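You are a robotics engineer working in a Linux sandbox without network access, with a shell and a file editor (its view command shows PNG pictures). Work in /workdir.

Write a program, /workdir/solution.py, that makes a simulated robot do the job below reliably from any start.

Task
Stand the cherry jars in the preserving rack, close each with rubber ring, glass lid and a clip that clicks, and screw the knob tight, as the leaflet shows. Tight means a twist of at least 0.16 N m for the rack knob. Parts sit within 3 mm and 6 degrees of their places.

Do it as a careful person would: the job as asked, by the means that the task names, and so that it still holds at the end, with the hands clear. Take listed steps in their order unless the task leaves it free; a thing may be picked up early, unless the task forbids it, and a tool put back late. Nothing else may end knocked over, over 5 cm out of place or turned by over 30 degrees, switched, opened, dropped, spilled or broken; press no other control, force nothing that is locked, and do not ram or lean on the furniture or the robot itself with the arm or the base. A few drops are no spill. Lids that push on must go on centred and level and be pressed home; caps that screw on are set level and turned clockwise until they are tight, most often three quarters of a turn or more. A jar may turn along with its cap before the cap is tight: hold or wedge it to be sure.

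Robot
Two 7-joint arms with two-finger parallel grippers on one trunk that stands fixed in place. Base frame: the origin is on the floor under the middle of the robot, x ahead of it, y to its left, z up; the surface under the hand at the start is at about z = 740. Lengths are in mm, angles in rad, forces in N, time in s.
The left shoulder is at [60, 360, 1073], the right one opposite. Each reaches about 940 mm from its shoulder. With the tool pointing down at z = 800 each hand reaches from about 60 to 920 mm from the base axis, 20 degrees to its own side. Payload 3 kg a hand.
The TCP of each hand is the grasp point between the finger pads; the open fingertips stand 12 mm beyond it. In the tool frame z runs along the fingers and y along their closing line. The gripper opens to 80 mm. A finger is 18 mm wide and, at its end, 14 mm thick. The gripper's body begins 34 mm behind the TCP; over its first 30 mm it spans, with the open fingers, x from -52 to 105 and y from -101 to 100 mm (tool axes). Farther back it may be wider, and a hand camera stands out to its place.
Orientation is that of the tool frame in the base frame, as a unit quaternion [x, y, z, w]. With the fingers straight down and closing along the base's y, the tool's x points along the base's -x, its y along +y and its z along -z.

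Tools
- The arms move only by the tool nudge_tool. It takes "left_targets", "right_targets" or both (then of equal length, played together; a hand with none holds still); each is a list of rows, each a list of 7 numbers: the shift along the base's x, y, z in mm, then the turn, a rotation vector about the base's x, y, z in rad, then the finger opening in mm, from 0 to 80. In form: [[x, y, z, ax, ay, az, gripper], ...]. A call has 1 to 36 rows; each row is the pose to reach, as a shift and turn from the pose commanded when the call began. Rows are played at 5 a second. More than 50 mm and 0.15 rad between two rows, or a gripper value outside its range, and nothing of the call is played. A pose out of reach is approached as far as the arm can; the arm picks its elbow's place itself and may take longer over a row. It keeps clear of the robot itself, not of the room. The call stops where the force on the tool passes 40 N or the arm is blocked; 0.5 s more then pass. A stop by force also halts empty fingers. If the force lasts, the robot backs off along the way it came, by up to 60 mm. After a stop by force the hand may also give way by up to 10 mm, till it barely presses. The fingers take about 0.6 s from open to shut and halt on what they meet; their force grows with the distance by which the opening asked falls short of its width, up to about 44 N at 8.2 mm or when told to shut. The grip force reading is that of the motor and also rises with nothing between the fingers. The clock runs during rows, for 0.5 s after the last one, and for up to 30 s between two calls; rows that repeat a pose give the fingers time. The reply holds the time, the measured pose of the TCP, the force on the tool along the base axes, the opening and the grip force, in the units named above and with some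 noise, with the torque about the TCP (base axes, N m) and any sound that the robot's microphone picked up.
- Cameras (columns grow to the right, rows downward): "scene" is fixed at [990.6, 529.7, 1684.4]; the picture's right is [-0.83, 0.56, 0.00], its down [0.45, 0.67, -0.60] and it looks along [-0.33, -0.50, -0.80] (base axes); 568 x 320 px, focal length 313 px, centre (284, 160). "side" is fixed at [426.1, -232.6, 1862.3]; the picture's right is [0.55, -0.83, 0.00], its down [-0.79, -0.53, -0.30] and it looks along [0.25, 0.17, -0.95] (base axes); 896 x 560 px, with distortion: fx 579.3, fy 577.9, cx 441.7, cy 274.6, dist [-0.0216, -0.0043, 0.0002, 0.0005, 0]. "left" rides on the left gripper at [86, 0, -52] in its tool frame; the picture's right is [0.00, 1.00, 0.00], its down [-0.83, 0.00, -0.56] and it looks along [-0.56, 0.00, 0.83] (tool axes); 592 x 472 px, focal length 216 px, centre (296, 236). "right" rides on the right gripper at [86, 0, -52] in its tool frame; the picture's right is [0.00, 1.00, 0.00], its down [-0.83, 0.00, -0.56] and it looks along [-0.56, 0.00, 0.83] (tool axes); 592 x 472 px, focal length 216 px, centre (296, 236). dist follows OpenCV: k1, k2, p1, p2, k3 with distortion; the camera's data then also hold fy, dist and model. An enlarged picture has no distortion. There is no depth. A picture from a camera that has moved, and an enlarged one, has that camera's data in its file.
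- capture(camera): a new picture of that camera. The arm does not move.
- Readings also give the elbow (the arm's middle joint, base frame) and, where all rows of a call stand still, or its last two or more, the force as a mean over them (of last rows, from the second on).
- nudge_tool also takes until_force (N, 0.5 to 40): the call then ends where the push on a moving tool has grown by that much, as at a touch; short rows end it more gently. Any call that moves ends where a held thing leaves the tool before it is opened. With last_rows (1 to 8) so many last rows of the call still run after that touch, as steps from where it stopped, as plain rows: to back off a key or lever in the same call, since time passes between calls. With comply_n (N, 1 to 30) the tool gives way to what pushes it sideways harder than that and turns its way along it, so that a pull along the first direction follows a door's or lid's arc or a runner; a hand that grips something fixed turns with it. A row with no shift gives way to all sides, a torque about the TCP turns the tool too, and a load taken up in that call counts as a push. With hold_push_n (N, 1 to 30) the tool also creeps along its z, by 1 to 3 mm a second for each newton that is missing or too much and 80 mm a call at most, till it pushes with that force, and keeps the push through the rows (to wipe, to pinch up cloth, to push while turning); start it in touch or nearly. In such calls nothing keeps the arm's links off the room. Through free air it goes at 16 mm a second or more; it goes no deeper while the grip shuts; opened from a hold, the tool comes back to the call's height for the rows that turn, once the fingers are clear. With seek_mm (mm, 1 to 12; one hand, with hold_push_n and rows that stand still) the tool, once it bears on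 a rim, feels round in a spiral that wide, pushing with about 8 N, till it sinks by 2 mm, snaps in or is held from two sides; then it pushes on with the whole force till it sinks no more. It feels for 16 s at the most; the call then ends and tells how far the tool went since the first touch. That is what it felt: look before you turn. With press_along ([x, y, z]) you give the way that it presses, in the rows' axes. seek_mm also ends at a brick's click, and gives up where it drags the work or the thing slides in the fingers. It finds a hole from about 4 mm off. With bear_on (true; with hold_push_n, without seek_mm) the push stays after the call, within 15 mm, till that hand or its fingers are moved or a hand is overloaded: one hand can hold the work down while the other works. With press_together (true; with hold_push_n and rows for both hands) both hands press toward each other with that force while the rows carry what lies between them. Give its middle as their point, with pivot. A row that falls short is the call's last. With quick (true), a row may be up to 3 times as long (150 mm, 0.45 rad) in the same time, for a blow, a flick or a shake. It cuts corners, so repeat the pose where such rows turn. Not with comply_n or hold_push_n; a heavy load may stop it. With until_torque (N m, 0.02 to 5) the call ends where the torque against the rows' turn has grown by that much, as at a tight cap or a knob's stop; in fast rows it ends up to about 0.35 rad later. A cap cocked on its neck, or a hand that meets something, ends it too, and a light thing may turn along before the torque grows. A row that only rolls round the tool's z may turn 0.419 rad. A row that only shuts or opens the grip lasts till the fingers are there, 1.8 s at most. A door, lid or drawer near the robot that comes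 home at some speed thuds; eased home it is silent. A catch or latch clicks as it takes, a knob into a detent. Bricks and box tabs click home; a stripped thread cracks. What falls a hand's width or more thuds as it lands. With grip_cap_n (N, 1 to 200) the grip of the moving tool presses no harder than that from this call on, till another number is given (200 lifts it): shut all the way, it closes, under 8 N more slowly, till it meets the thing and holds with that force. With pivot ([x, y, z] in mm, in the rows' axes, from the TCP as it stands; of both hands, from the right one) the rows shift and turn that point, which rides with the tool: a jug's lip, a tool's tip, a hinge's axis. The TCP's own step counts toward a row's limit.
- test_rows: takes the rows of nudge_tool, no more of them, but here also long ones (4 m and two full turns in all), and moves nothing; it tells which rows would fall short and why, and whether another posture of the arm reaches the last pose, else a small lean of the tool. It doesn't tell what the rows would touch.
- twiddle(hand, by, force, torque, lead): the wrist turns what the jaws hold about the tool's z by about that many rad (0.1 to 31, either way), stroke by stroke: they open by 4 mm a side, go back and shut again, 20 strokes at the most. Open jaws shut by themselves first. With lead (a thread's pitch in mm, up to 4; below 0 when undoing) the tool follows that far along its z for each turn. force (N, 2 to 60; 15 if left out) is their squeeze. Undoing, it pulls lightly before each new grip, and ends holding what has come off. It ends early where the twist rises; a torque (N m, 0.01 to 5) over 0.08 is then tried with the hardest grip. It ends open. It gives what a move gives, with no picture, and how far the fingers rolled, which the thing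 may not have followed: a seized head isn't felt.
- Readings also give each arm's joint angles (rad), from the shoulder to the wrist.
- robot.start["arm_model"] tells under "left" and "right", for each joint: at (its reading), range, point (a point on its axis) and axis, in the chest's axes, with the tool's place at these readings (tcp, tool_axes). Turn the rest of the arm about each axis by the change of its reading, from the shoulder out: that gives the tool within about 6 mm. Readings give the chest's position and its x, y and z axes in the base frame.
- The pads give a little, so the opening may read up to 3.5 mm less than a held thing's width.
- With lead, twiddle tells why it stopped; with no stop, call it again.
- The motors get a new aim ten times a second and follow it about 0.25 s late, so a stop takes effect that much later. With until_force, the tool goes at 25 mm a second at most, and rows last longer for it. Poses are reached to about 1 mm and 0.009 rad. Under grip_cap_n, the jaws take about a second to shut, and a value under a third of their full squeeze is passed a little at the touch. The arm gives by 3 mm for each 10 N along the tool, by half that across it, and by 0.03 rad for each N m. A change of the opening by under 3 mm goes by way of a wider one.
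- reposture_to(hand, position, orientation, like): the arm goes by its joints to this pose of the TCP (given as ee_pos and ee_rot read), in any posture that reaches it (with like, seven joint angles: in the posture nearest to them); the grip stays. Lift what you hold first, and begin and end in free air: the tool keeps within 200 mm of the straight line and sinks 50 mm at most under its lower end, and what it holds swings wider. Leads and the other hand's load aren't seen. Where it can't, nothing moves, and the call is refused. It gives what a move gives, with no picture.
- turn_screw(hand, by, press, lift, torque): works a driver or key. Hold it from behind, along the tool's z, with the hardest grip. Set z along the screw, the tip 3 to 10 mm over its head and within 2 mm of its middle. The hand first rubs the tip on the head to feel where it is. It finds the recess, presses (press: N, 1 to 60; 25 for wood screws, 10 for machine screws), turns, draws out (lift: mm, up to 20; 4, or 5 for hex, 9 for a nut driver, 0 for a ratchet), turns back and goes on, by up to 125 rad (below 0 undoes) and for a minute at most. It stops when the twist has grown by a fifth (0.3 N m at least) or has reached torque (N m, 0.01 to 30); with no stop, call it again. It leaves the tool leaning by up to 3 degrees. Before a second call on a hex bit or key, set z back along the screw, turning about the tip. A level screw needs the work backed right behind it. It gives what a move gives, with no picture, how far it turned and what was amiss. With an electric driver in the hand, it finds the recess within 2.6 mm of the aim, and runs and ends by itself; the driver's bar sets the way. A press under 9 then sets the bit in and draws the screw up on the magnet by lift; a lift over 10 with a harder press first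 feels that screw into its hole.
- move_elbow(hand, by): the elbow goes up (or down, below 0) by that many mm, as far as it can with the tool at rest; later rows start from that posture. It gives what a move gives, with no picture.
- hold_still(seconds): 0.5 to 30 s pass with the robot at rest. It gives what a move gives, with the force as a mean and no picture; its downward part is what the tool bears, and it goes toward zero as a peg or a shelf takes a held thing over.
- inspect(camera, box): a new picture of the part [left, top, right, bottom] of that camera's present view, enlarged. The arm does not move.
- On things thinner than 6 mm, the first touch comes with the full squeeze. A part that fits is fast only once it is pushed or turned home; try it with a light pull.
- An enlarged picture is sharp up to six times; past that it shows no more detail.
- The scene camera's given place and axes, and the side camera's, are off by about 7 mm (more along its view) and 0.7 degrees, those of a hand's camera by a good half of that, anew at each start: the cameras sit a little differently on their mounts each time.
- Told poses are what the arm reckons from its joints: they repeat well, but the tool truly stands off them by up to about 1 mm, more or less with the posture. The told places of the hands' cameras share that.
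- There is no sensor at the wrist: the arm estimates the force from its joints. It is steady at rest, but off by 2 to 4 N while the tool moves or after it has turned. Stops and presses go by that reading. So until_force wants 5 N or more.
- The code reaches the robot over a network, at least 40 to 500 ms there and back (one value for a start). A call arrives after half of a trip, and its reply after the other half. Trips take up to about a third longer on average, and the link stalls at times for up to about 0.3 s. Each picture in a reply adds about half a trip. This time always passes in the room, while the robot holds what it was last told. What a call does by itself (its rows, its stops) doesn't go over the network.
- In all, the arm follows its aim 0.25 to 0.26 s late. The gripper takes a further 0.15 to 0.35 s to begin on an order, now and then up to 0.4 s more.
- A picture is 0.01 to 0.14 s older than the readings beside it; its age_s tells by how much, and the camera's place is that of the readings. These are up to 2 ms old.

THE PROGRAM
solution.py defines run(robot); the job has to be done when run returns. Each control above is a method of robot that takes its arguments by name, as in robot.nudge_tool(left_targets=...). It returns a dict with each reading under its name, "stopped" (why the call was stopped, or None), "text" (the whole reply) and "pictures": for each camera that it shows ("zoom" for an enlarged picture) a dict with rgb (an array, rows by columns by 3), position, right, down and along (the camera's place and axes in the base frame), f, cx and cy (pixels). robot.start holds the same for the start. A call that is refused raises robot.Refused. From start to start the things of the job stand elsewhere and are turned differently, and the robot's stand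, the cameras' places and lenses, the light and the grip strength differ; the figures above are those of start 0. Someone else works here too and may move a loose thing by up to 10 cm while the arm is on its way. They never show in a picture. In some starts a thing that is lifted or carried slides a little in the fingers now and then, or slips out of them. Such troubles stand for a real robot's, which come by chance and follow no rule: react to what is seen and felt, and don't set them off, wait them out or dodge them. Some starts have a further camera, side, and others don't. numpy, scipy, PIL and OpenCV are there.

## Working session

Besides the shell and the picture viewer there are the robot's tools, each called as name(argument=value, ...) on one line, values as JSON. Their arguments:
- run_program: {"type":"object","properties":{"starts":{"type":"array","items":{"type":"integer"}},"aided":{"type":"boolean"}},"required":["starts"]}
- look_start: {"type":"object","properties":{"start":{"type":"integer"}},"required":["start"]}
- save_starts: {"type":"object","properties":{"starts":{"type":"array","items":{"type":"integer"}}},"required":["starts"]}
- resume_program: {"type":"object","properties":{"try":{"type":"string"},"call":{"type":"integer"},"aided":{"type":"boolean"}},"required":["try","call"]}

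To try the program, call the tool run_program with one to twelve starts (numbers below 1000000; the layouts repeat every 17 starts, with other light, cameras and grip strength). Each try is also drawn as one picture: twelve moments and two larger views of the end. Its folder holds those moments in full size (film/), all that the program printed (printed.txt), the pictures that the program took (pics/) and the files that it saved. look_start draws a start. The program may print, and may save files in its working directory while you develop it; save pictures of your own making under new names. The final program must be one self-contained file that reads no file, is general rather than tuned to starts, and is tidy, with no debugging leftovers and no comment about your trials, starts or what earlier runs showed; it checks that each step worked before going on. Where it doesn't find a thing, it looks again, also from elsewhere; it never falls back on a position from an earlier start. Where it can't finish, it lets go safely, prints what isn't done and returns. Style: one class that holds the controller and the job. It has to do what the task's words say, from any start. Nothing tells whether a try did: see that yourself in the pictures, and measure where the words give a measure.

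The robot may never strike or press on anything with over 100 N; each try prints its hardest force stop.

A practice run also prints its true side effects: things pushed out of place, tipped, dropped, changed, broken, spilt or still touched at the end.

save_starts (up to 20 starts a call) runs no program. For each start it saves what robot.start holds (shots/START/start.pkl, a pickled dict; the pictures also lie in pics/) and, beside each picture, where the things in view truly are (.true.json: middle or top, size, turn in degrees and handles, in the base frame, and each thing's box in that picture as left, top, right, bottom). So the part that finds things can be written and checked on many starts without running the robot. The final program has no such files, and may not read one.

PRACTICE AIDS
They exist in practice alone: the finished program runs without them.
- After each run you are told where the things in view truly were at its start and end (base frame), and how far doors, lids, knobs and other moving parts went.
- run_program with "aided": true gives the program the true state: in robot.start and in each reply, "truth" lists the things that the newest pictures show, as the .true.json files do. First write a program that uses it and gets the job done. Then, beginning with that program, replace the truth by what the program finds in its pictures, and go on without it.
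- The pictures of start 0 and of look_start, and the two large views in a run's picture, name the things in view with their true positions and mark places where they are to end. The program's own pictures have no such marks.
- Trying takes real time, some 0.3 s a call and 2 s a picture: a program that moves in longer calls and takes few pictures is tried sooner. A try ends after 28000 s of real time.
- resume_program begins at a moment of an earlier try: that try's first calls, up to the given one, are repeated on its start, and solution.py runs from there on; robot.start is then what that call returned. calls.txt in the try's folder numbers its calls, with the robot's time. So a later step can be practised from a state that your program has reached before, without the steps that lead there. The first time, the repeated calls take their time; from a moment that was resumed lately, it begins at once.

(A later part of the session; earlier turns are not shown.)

```bash
cd /workdir; sed -n 480,1100p dev/core.py; cat dev/hooks.py
```

```text
    def nudge(self, rows, **options):
        self.reading = self.robot.nudge_tool(**{self.hand + '_targets': [[float(v) for v in row] for row in rows]}, **options)

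    def move(self, target, step=45.0, guard=None):
        """Goes straight to a pose, or as far as a touch of guard newtons. Tells whether it got there."""
        start = self.aim[self.hand]
        turn = abs(yaw_of(target) - yaw_of(start)) + math.acos(min(1.0, target[:3, 2] @ start[:3, 2]))
        count = math.ceil(max(norm(target[:3, 3] - start[:3, 3]) / step, turn / 0.13, 1))
        if count > 20:
            return self.move(between(start, target, 0.5), step, guard) and self.move(target, step, guard)
        way = [between(start, target, (i + 1) / count) for i in range(count)] + [target]
        self.nudge([[*(at[:3, 3] - start[:3, 3]), *turn_of(at @ inv(start)), self.opening[self.hand]] for at in way],
                   **({'until_force': guard} if guard else {}))
        reached = self.tool()
        # Small misses are mostly play in the joints, so only half of one is carried into the next move.
        exact = not self.reading['stopped'] and norm(reached[:3, 3] - target[:3, 3]) < 4 and norm(turn_of(inv(target) @ reached)) < 0.03
        self.aim[self.hand] = between(target, reached, 0.5) if exact else reached
        return not self.reading['stopped']

    def go(self, target, step=45.0, guard=None):
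        if not self.move(target, step, guard):
            raise RuntimeError('the hand was stopped: ' + self.reading['stopped'])

    def grip(self, opening, force=None):
        self.opening[self.hand] = opening
        self.nudge([[0, 0, 0, 0, 0, 0, opening]] * 2, **({'grip_cap_n': force} if force else {}))

    def bulk(self):
        """Points on the hand and its load, in the tool's frame."""
        held = [moved(self.load.place, hull_of(self.load.kind))] if self.load else []
        return np.vstack([HAND_BODY, finger_points(80), *held])

    def above(self, tool):
        """The pose over this one at which the hand and its load pass over the parts."""
        return raised(tool, max(0.0, CLEAR - moved(tool, self.bulk())[:, 2].min()))

    def rise(self):
        if self.above(self.tool())[2, 3] > self.tool()[2, 3] + 3:
            self.go(self.above(self.aim[self.hand]), 30)

    def travel(self, target):
        """Goes up and across to above a pose, round the front of the leaflet if that is in the way."""
        self.rise()
        start, end, bulk = self.aim[self.hand], self.above(target), self.bulk()
        for back in (0, 60, 120, 180, 240):
            turns = [pose((-np.clip(at[0, 3] - 450, 0, back), 0, 0)) @ at for at in (start, end)]
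            way = [between(*turns, share) for share in np.linspace(0, 1, 25)]
            if self.leaflet is None or min(self.leaflet_gap(moved(at, bulk)) for at in way) > 20:
                break
        for at in (turns if back else []) + [end]:
            self.go(at, 35 if self.load else 45)

    def park(self):
        self.travel(hand_pose(450, 560 * SIDES[self.hand], 1150))

    def use(self, hand):
        if hand != self.hand:
            self.park()
            self.hand = hand

    # ------------------------------------------------------------------ looking

    def look(self, points=None):
        """A picture from the working hand's camera, enlarged around some points if they are given."""
        if points is None:
            picture = self.robot.capture(camera=self.hand)['pictures'][self.hand]
        else:
            whole = self.robot.start['pictures'][self.hand]
            size = np.array(whole['rgb'].shape[1::-1])
            lens = Record(camera=self.tool() @ self.mount[self.hand], f=whole['f'], centre=np.array([whole['cx'], whole['cy']]))
            pixels = np.clip(project(lens, points), 0, size)
            half = size / 2 * np.clip(((np.ptp(pixels, axis=0) + 8) / size).max(), 0.17, 0.98)
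            middle = np.clip((pixels.min(0) + pixels.max(0)) / 2, half, size - half)
            picture = self.robot.inspect(camera=self.hand, box=[int(v) for v in (*(middle - half), *(middle + half))])['pictures']['zoom']
        tool = camera_pose(picture) @ inv(self.told_mount[self.hand])
        view = Record(rgb=picture['rgb'], f=picture['f'], centre=np.array([picture['cx'], picture['cy']]) - 0.5, tool=tool,
                      camera=tool @ self.mount[self.hand], opening=self.width(), clear=np.zeros(picture['rgb'].shape[:2], np.float32))
        view.clear[4:-4, 4:-4] = 1
        develop(view, self.wood[self.hand])
        return view

    def look_at(self, kind, place, margin):
        view = self.look(np.vstack([moved(place, hull_of(kind)) + shift for shift in circle(margin, 0, 4)]))
        hide_gripper(view)
        return view

    def calibrate(self):
        """Finds where the camera truly sits on the hand from how it shows the fingers."""
        for x, y in STATIONS:
            self.travel(hand_pose(x, y * SIDES[self.hand], 1150, 0, 0.2))
            views = []
            for opening in (14, 70):
                self.grip(opening)
                views.append(self.look(moved(self.tool(), box((-15, 15), (-opening / 2 - 28, opening / 2 + 28), (-12, 22)))))
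                views[-1].camera, views[-1].opening = self.mount[self.hand], opening
            _, fingers = fit(views, finger_outline, np.eye(4), (15, 15, 15, 0, 0, 0))
            match, fingers = fit(views, finger_outline, fingers, (1, 1, 1, 0.008, 0.008, 0.008))
            if match > 0.45:
                self.mount[self.hand] = inv(fingers) @ self.mount[self.hand]
                return
        raise RuntimeError(f'the {self.hand} camera does not show the fingers')

    def overview(self, hand, shift):
        """Pictures of the table from high above, developed with the table's colour as they show it."""
        self.use(hand)
        views, spots, shades = [], patch((480, 900), (-450, 450), TABLE, 8), []
        for x, y in STATIONS:
            self.travel(hand_pose(x + shift[0], y * SIDES[hand] + shift[1], 1150, 0, 0.2))
            views.append(self.look())
            hide_gripper(views[-1])
            pixels = project(views[-1], spots)[None]
            shades.append(chroma(sample(views[-1].rgb, pixels))[sample(views[-1].clear, pixels) > 0.99])
        self.wood[hand] = np.median(np.vstack(shades), 0)
        for view in views:
            develop(view, self.wood[hand])
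        return views

    def survey(self, attempt=0):
        """Finds the table, the leaflet, the rack and the loose parts. Each attempt looks from other places."""
        shift = (0, 0) if attempt == 0 else 45 * np.array([math.cos(2.4 * attempt), math.sin(2.4 * attempt)])
        hands = sorted(SIDES, key=lambda hand: hand != self.hand)
        views = [view for hand in hands for view in self.overview(hand, shift)]

        def best(kind, low, high):
            found = search(views, kind, low, high, 1)
            if not found:
                raise RuntimeError(f'the {kind} is not in sight')
            return found[0][1]

        self.leaflet = best('leaflet', (600, -450), (1150, 450))
        for view in views:
            hide(view, LEAFLET, self.leaflet)
        self.table = best('table', (550, -250), (950, 250))
        low, high = self.table[:2, 3] - TABLE_HALF + 15, self.table[:2, 3] + TABLE_HALF - 15
        self.find_rack(views, best('rack', low, high))
        for view in views:
            hide(view, np.vstack([circle(102, 0), circle(102 if any(self.layers) else 50, 110 if any(self.layers) else 17)]), self.rack)
            hide(view, np.vstack([circle(9, 0), circle(9, 150)]), self.rack)
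        taken = [(self.rack, 100)]
        for kind in ('lid', 'ring', 'jar', 'clip', 'knob'):
            wanted, found, self.loose[kind] = len(self.open_seats(kind)), [], []
            free = lambda place: all(apart(place, other) > room for other, room in taken)
            for foot in (RAILS, 0) if kind == 'ring' else (0,):
                for score, place in [item for item in search(views, kind, low, high, 20, foot) if free(item[1])][:wanted + 4]:
                    match, place = fit(nearest(views, place, 3), OUTLINES[kind], place, (8, 8, 0, 0, 0, 0.2 * (kind == 'clip')))
                    found.append((match + 0.35 * score, place))
            for score, place in sorted(found, key=lambda item: -item[0]):
                if len(self.loose[kind]) < wanted and free(place):
                    self.loose[kind].append(place)
                    taken.append((place, PARTS[kind].radius + 12))
        on_rails = [place for place in self.loose['ring'] if place[2, 3] > TABLE]
        if len(on_rails) >= max(2, len(self.board)):
            along = np.linalg.svd([place[:2, 3] - on_rails[0][:2, 3] for place in on_rails])[2][0]
            self.board = [upright(*place[:3, 3], math.atan2(-along[0], along[1])) for place in on_rails]

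    def find_rack(self, views, near):
        views = nearest(views, near, 2)
        yaw = 0.0 if self.rack is None else yaw_of(self.rack)
        self.rack = max((fit(views, rack_outline, upright(*near[:3, 3], yaw + turn), (8, 8, 0, 0, 0, 0.14))
                         for turn in np.radians(range(-37, 45, 15))), key=lambda item: item[0])[1]

    # ------------------------------------------------------------------ planning

    def open_seats(self, kind):
        if kind == 'knob':
            return [] if self.tight else [0]
        return [seat for seat, layers in enumerate(self.layers) if layers <= STEPS.index(kind)]

    def seat_pose(self, kind, seat, rack=None):
        rack = self.rack if rack is None else rack
        return raised(rack if kind == 'knob' else rack @ pose(SEATS[seat]), PARTS[kind].seated)

    def pillars(self, without=None, layers=None, rack=None):
        """Upright cylinders (x, y, radius, top) around all things but one, with the rack as it is or as it might be."""
        rack, things = self.rack if rack is None else rack, [(place, 48, 0) for place in self.board]
        if rack is not without:
            things += [(rack, 100, 17), (rack, 8, 147)]
            things += [(rack @ pose(seat), 30, STACK[count]) for seat, count in zip(SEATS, layers or self.layers)]
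        for kind, places in self.loose.items():
            spots, radius = ([-23, 0, 23], 12) if kind == 'clip' else ([0], PARTS[kind].radius)
            things += [(place @ pose((x, 0, 0)), radius, PARTS[kind].height) for place in places for x in spots if place is not without]
        return np.array([(*place[:2, 3], radius, place[2, 3] + height) for place, radius, height in things]).reshape(-1, 4)

    def leaflet_gap(self, points):
        x, y, z = moved(inv(self.leaflet), points).T
        return np.max([LEAFLET_SLOPE * z - x, np.abs(y) - LEAFLET[:, 1].max(), z - LEAFLET[:, 2].max()], 0).min()

    def gap(self, points, pillars):
        beside = norm(points[:, None, :2] - pillars[:, :2], axis=2) - pillars[:, 2]
        return min(np.maximum(beside, points[:, 2:] - pillars[:, 3]).min(), self.leaflet_gap(points))

    def effort(self, hand, tool, opening, pillars):
        """How awkward a pose is for a hand, or infinity if it is out of reach or too near something."""
        arm = tool[:3, 3] - (60, 360 * SIDES[hand], 1073)
        flange = arm - 207 * tool[:3, 2]
        along = flange @ tool[:3, 2]
        stretch = math.hypot(along, math.sqrt(flange @ flange - along ** 2) - 88)
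        twist = abs(yaw_of(tool) - math.atan2(arm[1], arm[0]))
        if stretch > 706 or norm(flange[:2]) < 280 or twist > 1.8:
            return math.inf
        body = moved(tool, HAND_BODY)
        gap = min(self.gap(np.vstack([body, moved(tool, finger_points(opening))]), pillars), body[:, 2].min() - TABLE - 8)
        if gap < 3:
            return math.inf
        return 10 * twist ** 2 + 100 * tilt_of(tool) + 0.15 * max(0, 22 - gap) ** 2 + 0.4 * max(0, stretch - 670)

    def hold_pose(self, kind, place, yaw, pitch=0.0):
        """The tool's pose when it grips an upright part."""
        part = PARTS[kind]
        tips = part.tips if kind != 'ring' or place[2, 3] > TABLE + 5 else 0.3
        height = tips + 12 * math.cos(pitch) + 7 * abs(math.sin(pitch))
        tool = hand_pose(*place[:2, 3], place[2, 3] + part.pads, yaw, pitch)
        return tool @ pose((0, 0, (part.pads - height) / math.cos(pitch)))

    def grasps(self, hand, kind, place, any_way=False, layers=None):
        """The ways (effort, tool pose) to grip a part: those from which it can be fitted, or any way at all."""
        yaw, pillars = yaw_of(place), self.pillars(place, layers)
        if kind == 'clip':
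            yaws = yaw + np.radians([90, 270] + [0, 180] * any_way)
        elif kind == 'knob':
            yaws = yaw + np.radians(range(0, 360, 45))
        elif kind == 'ring' and place[2, 3] > TABLE + 5 and self.board:
            yaws, pillars = yaw_of(self.board[0]) + np.radians([0, 180]), pillars[pillars[:, 3] > TABLE + RAILS + 4]
        elif kind == 'ring':
            yaws = yaw + np.radians([-20, 0, 20, 160, 180, 200])
        else:
            yaws = np.radians(range(0, 360, 10))
        pitches = (0, -0.12, -0.24, -0.34, -0.44, 0.2, 0.4) if any_way else (0,)
        tools = [self.hold_pose(kind, place, yaw, pitch) for yaw in yaws for pitch in pitches]
        return self.ranked(hand, tools, PARTS[kind].opening, pillars)

    def fittings(self, hand, kind, seat, rack=None):
        """The ways (effort, tool pose) to hold a part at its seat. Clips all lie the same way, across the rings' tabs."""
        place = self.seat_pose(kind, seat, rack)
        turns = (0, 180) if kind in ('ring', 'clip') else range(0, 360, 90)
        tools = [self.hold_pose(kind, place, yaw_of(place) + math.radians(turn)) for turn in turns]
        layers = [count * (kind == 'knob' or other != seat) for other, count in enumerate(self.layers)]
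        return self.ranked(hand, tools, PARTS[kind].width + 8, self.pillars(None, layers, rack))

    def ranked(self, hand, tools, opening, pillars):
        ways = [(self.effort(hand, tool, opening, pillars), tool) for tool in tools]
        return sorted((way for way in ways if way[0] < math.inf), key=lambda way: way[0])

    def plan(self, kind):
        """The best (hand, part, grasp, seat) by which one hand can take a part to its seat, or None."""
        seats = {hand: {seat: ways[0][0] for seat in self.open_seats(kind) if (ways := self.fittings(hand, kind, seat))} for hand in SIDES}
        parts = {hand: {i: ways[0] for i, place in enumerate(self.loose[kind]) if (ways := self.grasps(hand, kind, place))} for hand in SIDES}
        choices = []
        for hand, other in itertools.permutations(SIDES):
            for (seat, seat_effort), (i, (effort, grasp)) in itertools.product(seats[hand].items(), parts[hand].items()):
                # What only this hand can do comes first, and far seats before the near ones that would hide them.
                cost = effort + 0.3 * seat_effort + 60 * (seat in seats[other]) + 30 * (i in parts[other]) + 15 * (hand != self.hand)
< truncated lines 253-279 >
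...ind} is in sight')

    # ------------------------------------------------------------------ handling

    def pick(self, hand, kind, place, grasp):
        """Looks at a part from just above it, grips it and checks the grip."""
        part = PARTS[kind]
        over = part.height - part.tips + 14
        self.use(hand)
        self.opening[hand] = part.opening
        self.travel(grasp)
        self.go(raised(grasp, over), guard=10)
        view = self.look_at(kind, place, 16)
        match, found = fit([view], OUTLINES[kind], place, (12, 12, 1, 0, 0, {'clip': 0.25, 'knob': 0.4, 'rack': 0.05}.get(kind, 0)))
        if match < 0.3 or colour_share(view, kind, found) < 0.25:
            raise RuntimeError(f'the {kind} is not where it was seen')
        found[2, 3] = place[2, 3]
        place[:] = toward_tab(view, found) if kind == 'ring' else found
        ways = self.grasps(hand, kind, place, any_way=True)
        likeness = lambda tool: norm(turn_of(inv(grasp) @ tool)) + 3 * abs(tilt_of(tool) - tilt_of(grasp))
        if not ways:
            raise RuntimeError(f'there is no room to grip the {kind}')
        grasp = min((tool for _, tool in ways), key=likeness)
        self.go(raised(grasp, over))
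        self.go(raised(grasp, over - 11))
        self.go(grasp, 5, guard=9)
        self.grip(0, part.force)
        if abs(self.width() - part.width) > 3:
            raise RuntimeError(f'the fingers did not close on the {kind}')
        # The fingers have centred the part between them; from here on its x lies along their closing line.
        held = inv(self.tool()) @ upright(*place[:3, 3], yaw_of(self.tool()) + np.pi / 2)
        held[1, 3] = 0
        self.load = Record(kind=kind, place=held)
        if kind != 'rack':
            self.loose[kind] = [other for other in self.loose[kind] if other is not place]

    def check_load(self):
        if self.width() < PARTS[self.load.kind].width - 5:
            kind, self.load = self.load.kind, None
            raise RuntimeError(f'the {kind} has left the fingers')

    def measure_load(self):
        """Finds how the part sits in the fingers now."""
        self.check_load()
        kind = self.load.kind
        view = self.look_at(kind, self.tool() @ self.load.place, 8)
        place, pivot = view.tool @ self.load.place, (0, 0, PARTS[kind].pads)
        kept = fit([view], OUTLINES[kind], place, (0.5, 1.2, 0.5, 0.01, 0.005, 0.02), pivot)
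        slid = fit([view], OUTLINES[kind], place, (0.5, 8, 8, 0.3, 0.005, 0.02), pivot)
        if kind in ('ring', 'lid', 'clip'):
            self.load.place = inv(view.tool) @ (slid if slid[0] > kept[0] + 0.08 else kept)[1]

    def holding(self, place, yaw):
        """The tool's pose that has its load level at a place, the closing line turned to yaw."""
        return upright(*place[:3, 3], yaw + np.pi / 2) @ inv(self.load.place)

    def release(self):
        kind, self.load = self.load.kind, None
        self.grip(min(self.width() + 10, PARTS[kind].opening) if kind != 'clip' else PARTS[kind].opening)

    def set_down(self, tool):
        """Stands the load on the table and returns its pose there."""
        kind, spot, yaw = self.load.kind, tool @ self.load.place, yaw_of(tool)
        spot[2, 3] = TABLE
        if kind == 'rack':
            self.go(raised(self.tool(), 10), 4)
            self.go(raised(self.holding(spot, yaw), 10), 12, guard=15)
        else:
            self.travel(tool)
            self.measure_load()
            self.go(raised(self.holding(spot, yaw), 15), guard=10)
        self.check_load()
        self.move(raised(self.holding(spot, yaw), -3), 2, guard=16 if kind == 'rack' else 6)
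        place = self.tool() @ self.load.place
        self.release()
        self.rise()
        return upright(*place[:2, 3], TABLE, yaw_of(place))

    def fetch(self, kind, places, suits):
        """Brings a part to a spot that suits, and returns its pose there."""
        hand, place, grasp, tool = self.plan_fetch(kind, places, suits)
        self.pick(hand, kind, place, grasp)
        turn = yaw_of(place) - yaw_of(self.tool() @ self.load.place)
        return self.set_down(tool) @ upright(0, 0, 0, turn)

    def find_seat(self, kind, seat):
        """Measures the seat under the load, by the rack or by what is already there."""
        below = STEPS[STEPS.index(kind) - 1] if kind in ('ring', 'lid', 'clip') else 'rack'
        place = self.rack if below == 'rack' else self.seat_pose(below, seat)
        if kind == 'knob':
            view = self.look(moved(place, box((-25, 25), (-25, 25), (125, 150))))
            hide_gripper(view)
        else:
            view = self.look_at(below, place, 14) if kind != 'jar' else self.look(moved(self.seat_pose(kind, seat), circle(85, 0)))
            hide_gripper(view)
        hide(view, hull_of(kind) * [1.05, 1.05, 1], view.tool @ self.load.place)
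        match, found = fit([view], OUTLINES['stud' if kind == 'knob' else below], place, (9, 9, 1, 0, 0, 0.05 * (kind == 'jar')))
        if match < 0.3:
            raise RuntimeError(f'the seat for the {kind} is not where it was seen')
        self.rack = found @ inv(place) @ self.rack
        self.rack[2, 3] = TABLE

    def put_on(self, kind, seat):
        """Lowers the load onto its seat, once the camera has shown where both are, and checks how deep it went."""
        part = PARTS[kind]
        ways = self.fittings(self.hand, kind, seat)
        if not ways:
            raise RuntimeError(f'the seat for the {kind} is out of reach')
        yaw = yaw_of(ways[0][1])
        at = lambda height: raised(self.holding(self.seat_pose(kind, seat), yaw), height - part.seated)
        self.travel(at(part.rim + 40))
        self.check_load()
        for _ in range(3):
            self.go(at(part.rim + (25 if kind == 'knob' else 50)), guard=10)
            self.measure_load()
            self.find_seat(kind, seat)
            self.go(at(part.rim + 14), guard=10)
            self.go(at(part.rim + 5), guard=10)
            self.check_load()
            self.move(at(part.seated - 3), 2.5, guard=20 if kind == 'clip' else 7)
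            height = (self.tool() @ self.load.place)[2, 3] - TABLE
            if kind == 'knob' and height < part.rim + 0.5:
                return
            if kind != 'knob' and height < (part.seated + part.rim) / 2 and (kind != 'clip' or 'heard' in self.reading['text']):
                return
            self.go(raised(self.tool(), 15))
        raise RuntimeError(f'the {kind} does not go onto its seat')

    def screw_tight(self):
        for _ in range(7):
            self.reading = self.robot.twiddle(hand=self.hand, by=31, force=15, torque=0.3, lead=1.25)
            self.load, self.aim[self.hand], self.opening[self.hand] = None, self.tool(), max(self.width(), 48)
            if 'torque asked' in (self.reading['stopped'] or ''):
                return
        raise RuntimeError('the knob does not get tight')

    def check_seated(self, kind, seat):
        part, place = PARTS[kind], upright(*self.seat_pose(kind, seat)[:3, 3], yaw_of(self.tool()) + np.pi / 2)
        self.go(raised(self.aim[self.hand], part.height - part.tips + 18), 20)
        view = self.look_at(kind, place, 10)
        match, found = fit([view], OUTLINES[kind], place, (4, 4, 3, 0, 0, {'clip': 0.1, 'knob': 0.4}.get(kind, 0)))
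        if match < 0.25:
            raise RuntimeError(f'the {kind} does not sit in its place')

    # ------------------------------------------------------------------ the steps

    def in_reach(self, rack):
        """Whether some hand can work at each seat of a rack that stands there."""
        return all(any(ways and ways[0][0] < 45 for ways in (self.fittings(hand, kind, seat, rack) for hand in SIDES))
                   for kind in ('jar', 'clip', 'knob') for seat in self.open_seats(kind))

    def bring_near(self, kind, places):
        """Moves one of these parts to where a hand that reaches its seat can take it, even beside a full rack."""
        hands = [hand for hand in SIDES if any(self.fittings(hand, kind, seat) for seat in self.open_seats(kind))]
        suits = lambda place: any(effort < 20 for hand in hands for effort, _ in self.grasps(hand, kind, place, layers=FULL))
        place = self.fetch(kind, places, suits)
        self.loose[kind].append(place)

    def advance(self, kind):
        """Fits one more part of a kind, or brings the rack or a part to where that can be done."""
        if not any(self.layers) and not self.in_reach(self.rack):
            suits = lambda rack: all(apart(rack, place) > 180 for place in self.board) and self.in_reach(rack)
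            self.rack = self.fetch('rack', [self.rack], suits)
            return
        for later in STEPS[STEPS.index(kind) + 2:]:
            for place in self.loose[later]:
                now, then = (any(self.grasps(hand, later, place, True, layers) for hand in SIDES) for layers in (self.layers, FULL))
                if now and not then:
                    return self.bring_near(later, [place])
        choice = self.plan(kind)
        if choice is None:
            return self.bring_near(kind, self.loose[kind])
        hand, place, grasp, seat = choice
        self.pick(hand, kind, place, grasp)
        self.put_on(kind, seat)
        if kind == 'knob':
            self.screw_tight()
        else:
            self.release()
        self.check_seated(kind, seat)
        if kind == 'knob':
            self.tight = True
        else:
            self.layers[seat] += 1

    def free_hand(self):
        """Stands what the hand holds on the table, or else opens it, and lifts it clear."""
        if self.load and self.load.kind != 'rack':
            kind, origin = self.load.kind, self.tool() @ self.load.place
            self.rise()
            for spot in self.free_spots(kind, origin):
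                ways = self.settings(self.hand, kind, self.load.place, spot, origin)
                if ways and ways[0][0] < 25 + 100 * tilt_of(self.tool()):
                    self.set_down(ways[0][1])
                    return
        self.load = None
        if self.opening[self.hand] == 0:
            self.grip(min(80, max(self.width() + 8, 30)))
        self.rise()

    def run(self):
        for self.hand in SIDES:
            self.go(raised(self.tool(), 1150 - self.tool()[2, 3]))
            self.park()
        setbacks, surveyed, trouble = 0, False, None
        for hand in SIDES:
            self.use(hand)
            self.calibrate()
        while setbacks <= 8 and not self.tight:
            try:
                if not surveyed:
                    self.free_hand()
                    self.survey(setbacks)
                    surveyed = True
                self.advance(STEPS[min(self.layers)])
            except RuntimeError as error:
                setbacks, surveyed, trouble = setbacks + 1, False, error
                self.note(error)
        self.free_hand()
        self.go(raised(self.aim[self.hand], 40))
        self.park()
        if not self.tight:
            print('Not done:', ', '.join(f'{len(self.open_seats(kind))} x {kind}' for kind in STEPS if self.open_seats(kind)), f'({trouble})')

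    def note(self, error):
        pass


def run(robot):
    Canner(robot).run()


# ======================================================================= development hooks
import pickle, time, traceback
np.set_printoptions(suppress=True, precision=2, linewidth=250)
_LOG = open('log.txt', 'w'); _REC = []; _S = Record(n=0, pic=0, job=None, truth=None, last={})
def _p(*a): print(*a, file=_LOG, flush=True)
def _f(m): return f"{m[:3, 3].round(1)} y{math.degrees(yaw_of(m)):.1f} t{math.degrees(tilt_of(m)):.1f}"
class _Robot:
    def __init__(s, r): s.r = r; s.start = r.start; s.Refused = r.Refused
    def __getattr__(s, name):
        def call(**kw):
            r = getattr(s.r, name)(**kw); _S.n += 1
            if r.get('truth'): _S.truth = r['truth']
            if name in ('capture', 'inspect'): _S.pic = _S.n
            else:
                h = _S.job.hand
                extra = [l for l in r['text'].split('\n') if not l.startswith(('left_', 'right_', 'chest', 't:', 'truth', 'stopped')) and l]
                _p('   ', _S.n, name[:5], r['t'], h[0], r[h + '_ee_pos'], 'F', r[h + '_contact_force'], 'w', r[h + '_grip_width'], r[h + '_gripper_force'], r['stopped'] or '', *[e[:150] for e in extra])
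            return r
        return call
_fit0, _look0, _share0 = fit, Canner.look, colour_share
def _look(self, points=None):
    v = _look0(self, points); v.n = _S.pic; v.hand = self.hand; v.truth = _S.truth; _S.truth = None
    _REC.append(dict(what='look', n=v.n, hand=self.hand, f=v.f, centre=v.centre, tool=v.tool, camera=v.camera, opening=v.opening, wood=self.wood[self.hand], truth=v.truth, stack=list(_STACK),
                     load=self.load and (self.load.kind, self.load.place.copy()), layers=list(self.layers), png=cv2.imencode('.jpg', v.rgb, [1, 97, cv2.IMWRITE_JPEG_SAMPLING_FACTOR, cv2.IMWRITE_JPEG_SAMPLING_FACTOR_444])[1].tobytes()))
    return v
Canner.look = _look
def fit(views, outline, place, spread, *a, **k):
    q, P = _fit0(views, outline, place, spread, *a, **k); d = inv(place) @ P
    _REC.append(dict(what='fit', n=[v.n for v in views], outline=outline.__name__, place=place.copy(), spread=spread, args=a, q=q, found=P.copy(), stack=list(_STACK), clear=[np.packbits(v.clear > .5) for v in views] and None))
    _p('  fit', _STACK[-1], outline.__name__, [v.n for v in views], f'q{q:.2f}', _f(P), 'd', d[:3, 3], np.degrees(turn_of(d)))
    return q, P
def colour_share(view, kind, place):
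    c = _share0(view, kind, place); _p('  colour', kind, round(c, 2)); return c
_STACK = []
def _wrap(name):
    f = getattr(Canner, name)
    def g(self, *a, **k):
        _STACK.append(name); _p(name, *[_f(x) if isinstance(x, np.ndarray) and x.shape == (4, 4) else x for x in a if isinstance(x, (str, int, np.ndarray))])
        try: r = f(self, *a, **k)
        finally: _STACK.pop()
        if name == 'survey':
            _p('  table', _f(self.table), 'leaflet', _f(self.leaflet), 'rack', _f(self.rack))
            for kind, l in self.loose.items(): _p('  ', kind, *map(_f, l))
        if name == 'pick' and EXTRA:
            _STACK.append('gripped'); self.look_at(self.load.kind, self.tool() @ self.load.place, 8); _STACK.pop()
        return r
    setattr(Canner, name, g)
EXTRA = True
for _n in ('calibrate', 'survey', 'pick', 'measure_load', 'set_down', 'fetch', 'find_seat', 'put_on', 'screw_tight', 'check_seated', 'free_hand'): _wrap(_n)
Canner.note = lambda self, e: _p('SETBACK', _S.n, e)
def run(robot):
    t = time.time(); _S.job = Canner(_Robot(robot))
    try: _S.job.run()
    except BaseException: _p('CRASH', traceback.format_exc()); print('CRASH'); raise
    finally:
        _p('END', _S.job.layers, _S.job.tight, 'calls', _S.n, 'sim', _S.job.reading['t'], 'real', round(time.time() - t)); pickle.dump(_REC, open('rec.pkl', 'wb'))
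```

```bash
cd /workdir; sed -n 728,765p dev/core.py; cat dev/rec.py; cat dev/s2.py; cat dev/ft.py; cat dev/plan.py; ls runs
```

```text
        for hand, other in itertools.permutations(SIDES):
            for (seat, seat_effort), (i, (effort, grasp)) in itertools.product(seats[hand].items(), parts[hand].items()):
                # What only this hand can do comes first, and far seats before the near ones that would hide them.
                cost = effort + 0.3 * seat_effort + 60 * (seat in seats[other]) + 30 * (i in parts[other]) + 15 * (hand != self.hand)
                choices.append((cost - 0.3 * self.seat_pose(kind, seat)[0, 3], hand, self.loose[kind][i], grasp, seat))
        return min(choices, key=lambda choice: choice[0])[1:] if choices else None

    def free_spots(self, kind, origin):
        """Free places on the table for a part that now stands at origin, the nearest first."""
        spots = moved(self.table, patch(*zip(-TABLE_HALF + 110, TABLE_HALF - 110), 0, 15))
        pillars, room = self.pillars(origin), PARTS[kind].radius + (15 if kind == 'rack' else 35)
        spots = spots[(norm(spots[:, None, :2] - pillars[:, :2], axis=2) - pillars[:, 2] > room).all(1)]
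        return sorted((spot for spot in spots if self.leaflet_gap([spot]) > room), key=lambda spot: norm(spot[:2] - origin[:2, 3]))

    def settings(self, hand, kind, held, spot, origin):
        """The ways (effort, tool pose) to stand a part that is held like this on a spot."""
        turns = [yaw_of(origin)] if kind == 'rack' else np.radians(range(0, 360, 20))
        tools = [upright(*spot, turn) @ inv(held) for turn in turns]
        return self.ranked(hand, tools, PARTS[kind].opening, self.pillars(origin))

    def plan_fetch(self, kind, places, suits):
        """The best (hand, part, grasp, tool pose at the end) to bring a part to a spot that suits."""
        ways = [(effort, hand, place, grasp) for hand in SIDES for place in places
                for effort, grasp in self.grasps(hand, kind, place, any_way=True)[:2]]
        for _, hand, place, grasp in sorted(ways, key=lambda way: way[0]):
            held = inv(grasp) @ place
            for spot in self.free_spots(kind, place):
                for effort, tool in self.settings(hand, kind, held, spot, place)[:3]:
                    if effort < 25 + 100 * tilt_of(grasp) and suits(tool @ held):
                        return hand, place, grasp, tool
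        raise RuntimeError(f'no {kind} is where a hand can take it' if places else f'no loose {kind} is in sight')

    # ------------------------------------------------------------------ handling

    def pick(self, hand, kind, place, grasp):
        """Looks at a part from just above it, grips it and checks the grip."""
        part = PARTS[kind]
        over = part.height - part.tips + 14
# loads a run's record
import pickle, numpy as np, cv2
import core
from core import *
np.set_printoptions(suppress=True, precision=2, linewidth=220)
def load(run):
    R=pickle.load(open(f'/workdir/runs/{run}/rec.pkl','rb'))
    return {r['n']:r for r in R if r['what']=='look'},[r for r in R if r['what']=='fit']
def view(r,gripper=True):
    rgb=cv2.imdecode(np.frombuffer(r['png'],np.uint8),1)
    v=Record(rgb=rgb,f=r['f'],centre=r['centre'],tool=r['tool'],camera=r['camera'],opening=r['opening'],clear=np.zeros(rgb.shape[:2],np.float32),n=r['n'])
    v.clear[4:-4,4:-4]=1; develop(v,r['wood'])
    if gripper: hide_gripper(v)
    return v
def draw(v,outline,P,im=None,col=(0,255,0),scale=1):
    if im is None:
        im=cv2.resize(v.rgb[...,::-1].copy(),None,fx=scale,fy=scale,interpolation=cv2.INTER_CUBIC)
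        cv2.putText(im,str(v.n),(3,16),0,0.6,(0,255,255),2)
    e=outline(moved(inv(P),v.camera[:3,3]),v); px=project(v,e[:,:3],P)
    ok=sample(v.clear,px[None])[0]>0.99
    for p in px[ok]: cv2.circle(im,tuple(int(x) for x in np.round((p+0.5)*scale-0.5)),1,col,-1)
    return im
fm=lambda m: f"{m[:3, 3].round(1)} y{np.degrees(yaw_of(m)):.1f} t{np.degrees(tilt_of(m)):.1f}"
from rec import *; from mont import mont; import sys
ims=[]; cache={}
for a in sys.argv[2:]:
    run,n=a.split(':'); n=int(n)
    if run not in cache: cache={run:load(run.replace('/','_start'))}
    L,F=cache[run]
    v=view(L[n]); f=[f for f in F if f['n']==[n]]
    im=draw(v,getattr(core,f[0]['outline']),f[0]['found']) if f and hasattr(core,f[0]['outline']) else draw(v,lambda e,v:np.zeros((1,6)),np.eye(4))
    cv2.putText(im,run,(3,36),0,0.6,(0,255,255),2); ims.append(im)
mont(ims,'m.png',int(sys.argv[1]),min(592,1500//int(sys.argv[1])))
# robustness of the fits against wrong starting poses
from rec import *; import sys, glob, os, time, collections
rng=np.random.default_rng(0); S=collections.defaultdict(list); what=sys.argv[1]
for run in sorted(os.path.basename(q) for a in sys.argv[2:] for q in glob.glob(f'/workdir/runs/{a}_start*')):
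    L,F=load(run); done=set()
    for f in F:
        st=f['stack'][-1]; n=f['n'][0]; kind=f['outline'][:-8]
        if st!=what or n in done: continue
        done.add(n); v=view(L[n]); out=getattr(core,f['outline']); t=time.time()
        if st=='measure_load':
            if 'set_down' in f['stack'] and kind=='clip': continue
            P=f['place']; pv=inv(P)@v.tool@pose((0,0,PARTS[kind].tips+12-PARTS[kind].pads)); sp=(5,0.5,9,0.005,0.15,0.02)
            q0,P0=fit([v],out,P,sp,pv); d0=inv(P)@P0
            Pp=changed(P0,np.array([rng.uniform(-2,2),0,-rng.uniform(2,8),0,rng.uniform(-.08,.08),0]),pv)
            q,P1=fit([v],out,Pp,sp,pv)
        else:
            if st=='find_seat': l=L[n]['load']; hide(v,hull_of(l[0])*[1.05,1.05,1],v.tool@l[1])
            P=f['place']; sp=f['spread']; q0,P0=fit([v],out,P,sp); d0=inv(f['found'])@P0
            q,P1=fit([v],out,P0@pose(np.r_[rng.uniform(-.7,.7,2)*sp[0],0],(0,0,rng.uniform(-.7,.7)*sp[5])),sp)
        e=norm(P1[:3,3]-P0[:3,3]); S[kind].append((q0,q,e,*d0[:3,3],np.degrees(tilt_of(d0)),(time.time()-t)/2))
        if e>0.6 or norm(d0[:3,3])>1.8: print('  ',run,n,kind,'q %.2f %.2f'%(q0,q),'err %.1f'%e,'d0',d0[:3,3],'tilt %.1f'%np.degrees(tilt_of(d0)))
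for k,a in S.items():
    a=np.array(a); print(what,k,len(a),'q',np.sort(a[:,0])[[0,1,len(a)//2] if len(a)>1 else [0]],'bad',(a[:,2]>0.6).sum(),'d0 mean',a[:,3:7].mean(0),'sd',a[:,3:7].std(0),'t %.1f'%a[:,7].mean())
# planner on stored states, with a map
import pickle, sys, time, os, numpy as np
from core import *
f=lambda m: f"({m[0,3]:.0f},{m[1,3]:.0f} y{np.degrees(yaw_of(m)):.0f} t{np.degrees(tilt_of(m)):.0f})"
def job(s):
    J=Canner(Record(start=pickle.load(open('/workdir/shots/0/start.pkl','rb')))); J.hand='left'
    J.__dict__.update(pickle.load(open(f'state/{s}.pkl','rb'))); return J
def chart(J):
    im=np.full((560,900,3),255,np.uint8); P=lambda p:(int((750-p[1])*0.6),int((1130-p[0])*0.6))
    cv2.polylines(im,[np.array([P(p) for p in moved(J.table,[(-359,-649,0),(359,-649,0),(359,649,0),(-359,649,0)])])],True,(0,0,0))
    cv2.line(im,*[P(p) for p in moved(J.leaflet,[(0,-216,0),(0,216,0)])],(0,0,0),3)
    for x,y,r,z in J.pillars(): cv2.circle(im,P((x,y)),int(r*.6),(0,0,int(min(255,(z-740)*3))),1)
    for k,l in J.loose.items():
        for p in l: cv2.putText(im,k,P(p[:2,3]),0,0.4,(255,0,0))
    return im
if __name__=='__main__':
  for s in sys.argv[1:]:
    J=job(s); log=[]
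    def pick(hand,kind,place,grasp):
        J.hand=hand; J.tool=lambda h=None: grasp
        J.load=Record(kind=kind,place=inv(grasp)@upright(*place[:3,3],yaw_of(grasp)+np.pi/2))
        if kind!='rack': J.loose[kind]=[o for o in J.loose[kind] if o is not place]
        log.append(f'{hand[0]}{kind[0]}'); J.g=grasp
    def set_down(tool):
        P=tool@J.load.place; log[-1]+=f'[{J.load.kind} {f(J.g)}->{f(tool)}]'; J.load=None; return upright(*P[:2,3],TABLE,yaw_of(P))
    def put_on(k,seat): log[-1]+=str(seat)
    J.pick=pick; J.set_down=set_down; J.put_on=put_on; J.release=J.screw_tight=lambda: setattr(J,'load',None); J.check_seated=lambda k,s: None
    t=time.time()
    try:
        for _ in range(40):
            if J.tight: break
            J.advance(STEPS[min(J.layers)])
    except RuntimeError as e: log.append('FAIL '+str(e))
    print(s,' '.join(log),round(time.time()-t,1))
002_start0
003_start0
004_start0
005_start0
006_start0
007_start0
008_start0
009_start1
009_start10
009_start13
009_start14
009_start15
009_start16
009_start2
009_start3
009_start5
009_start6
009_start8
009_start9
010_start3
011_start1
011_start11
011_start13
011_start14
011_start16
011_start17
011_start2
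011_start9
```

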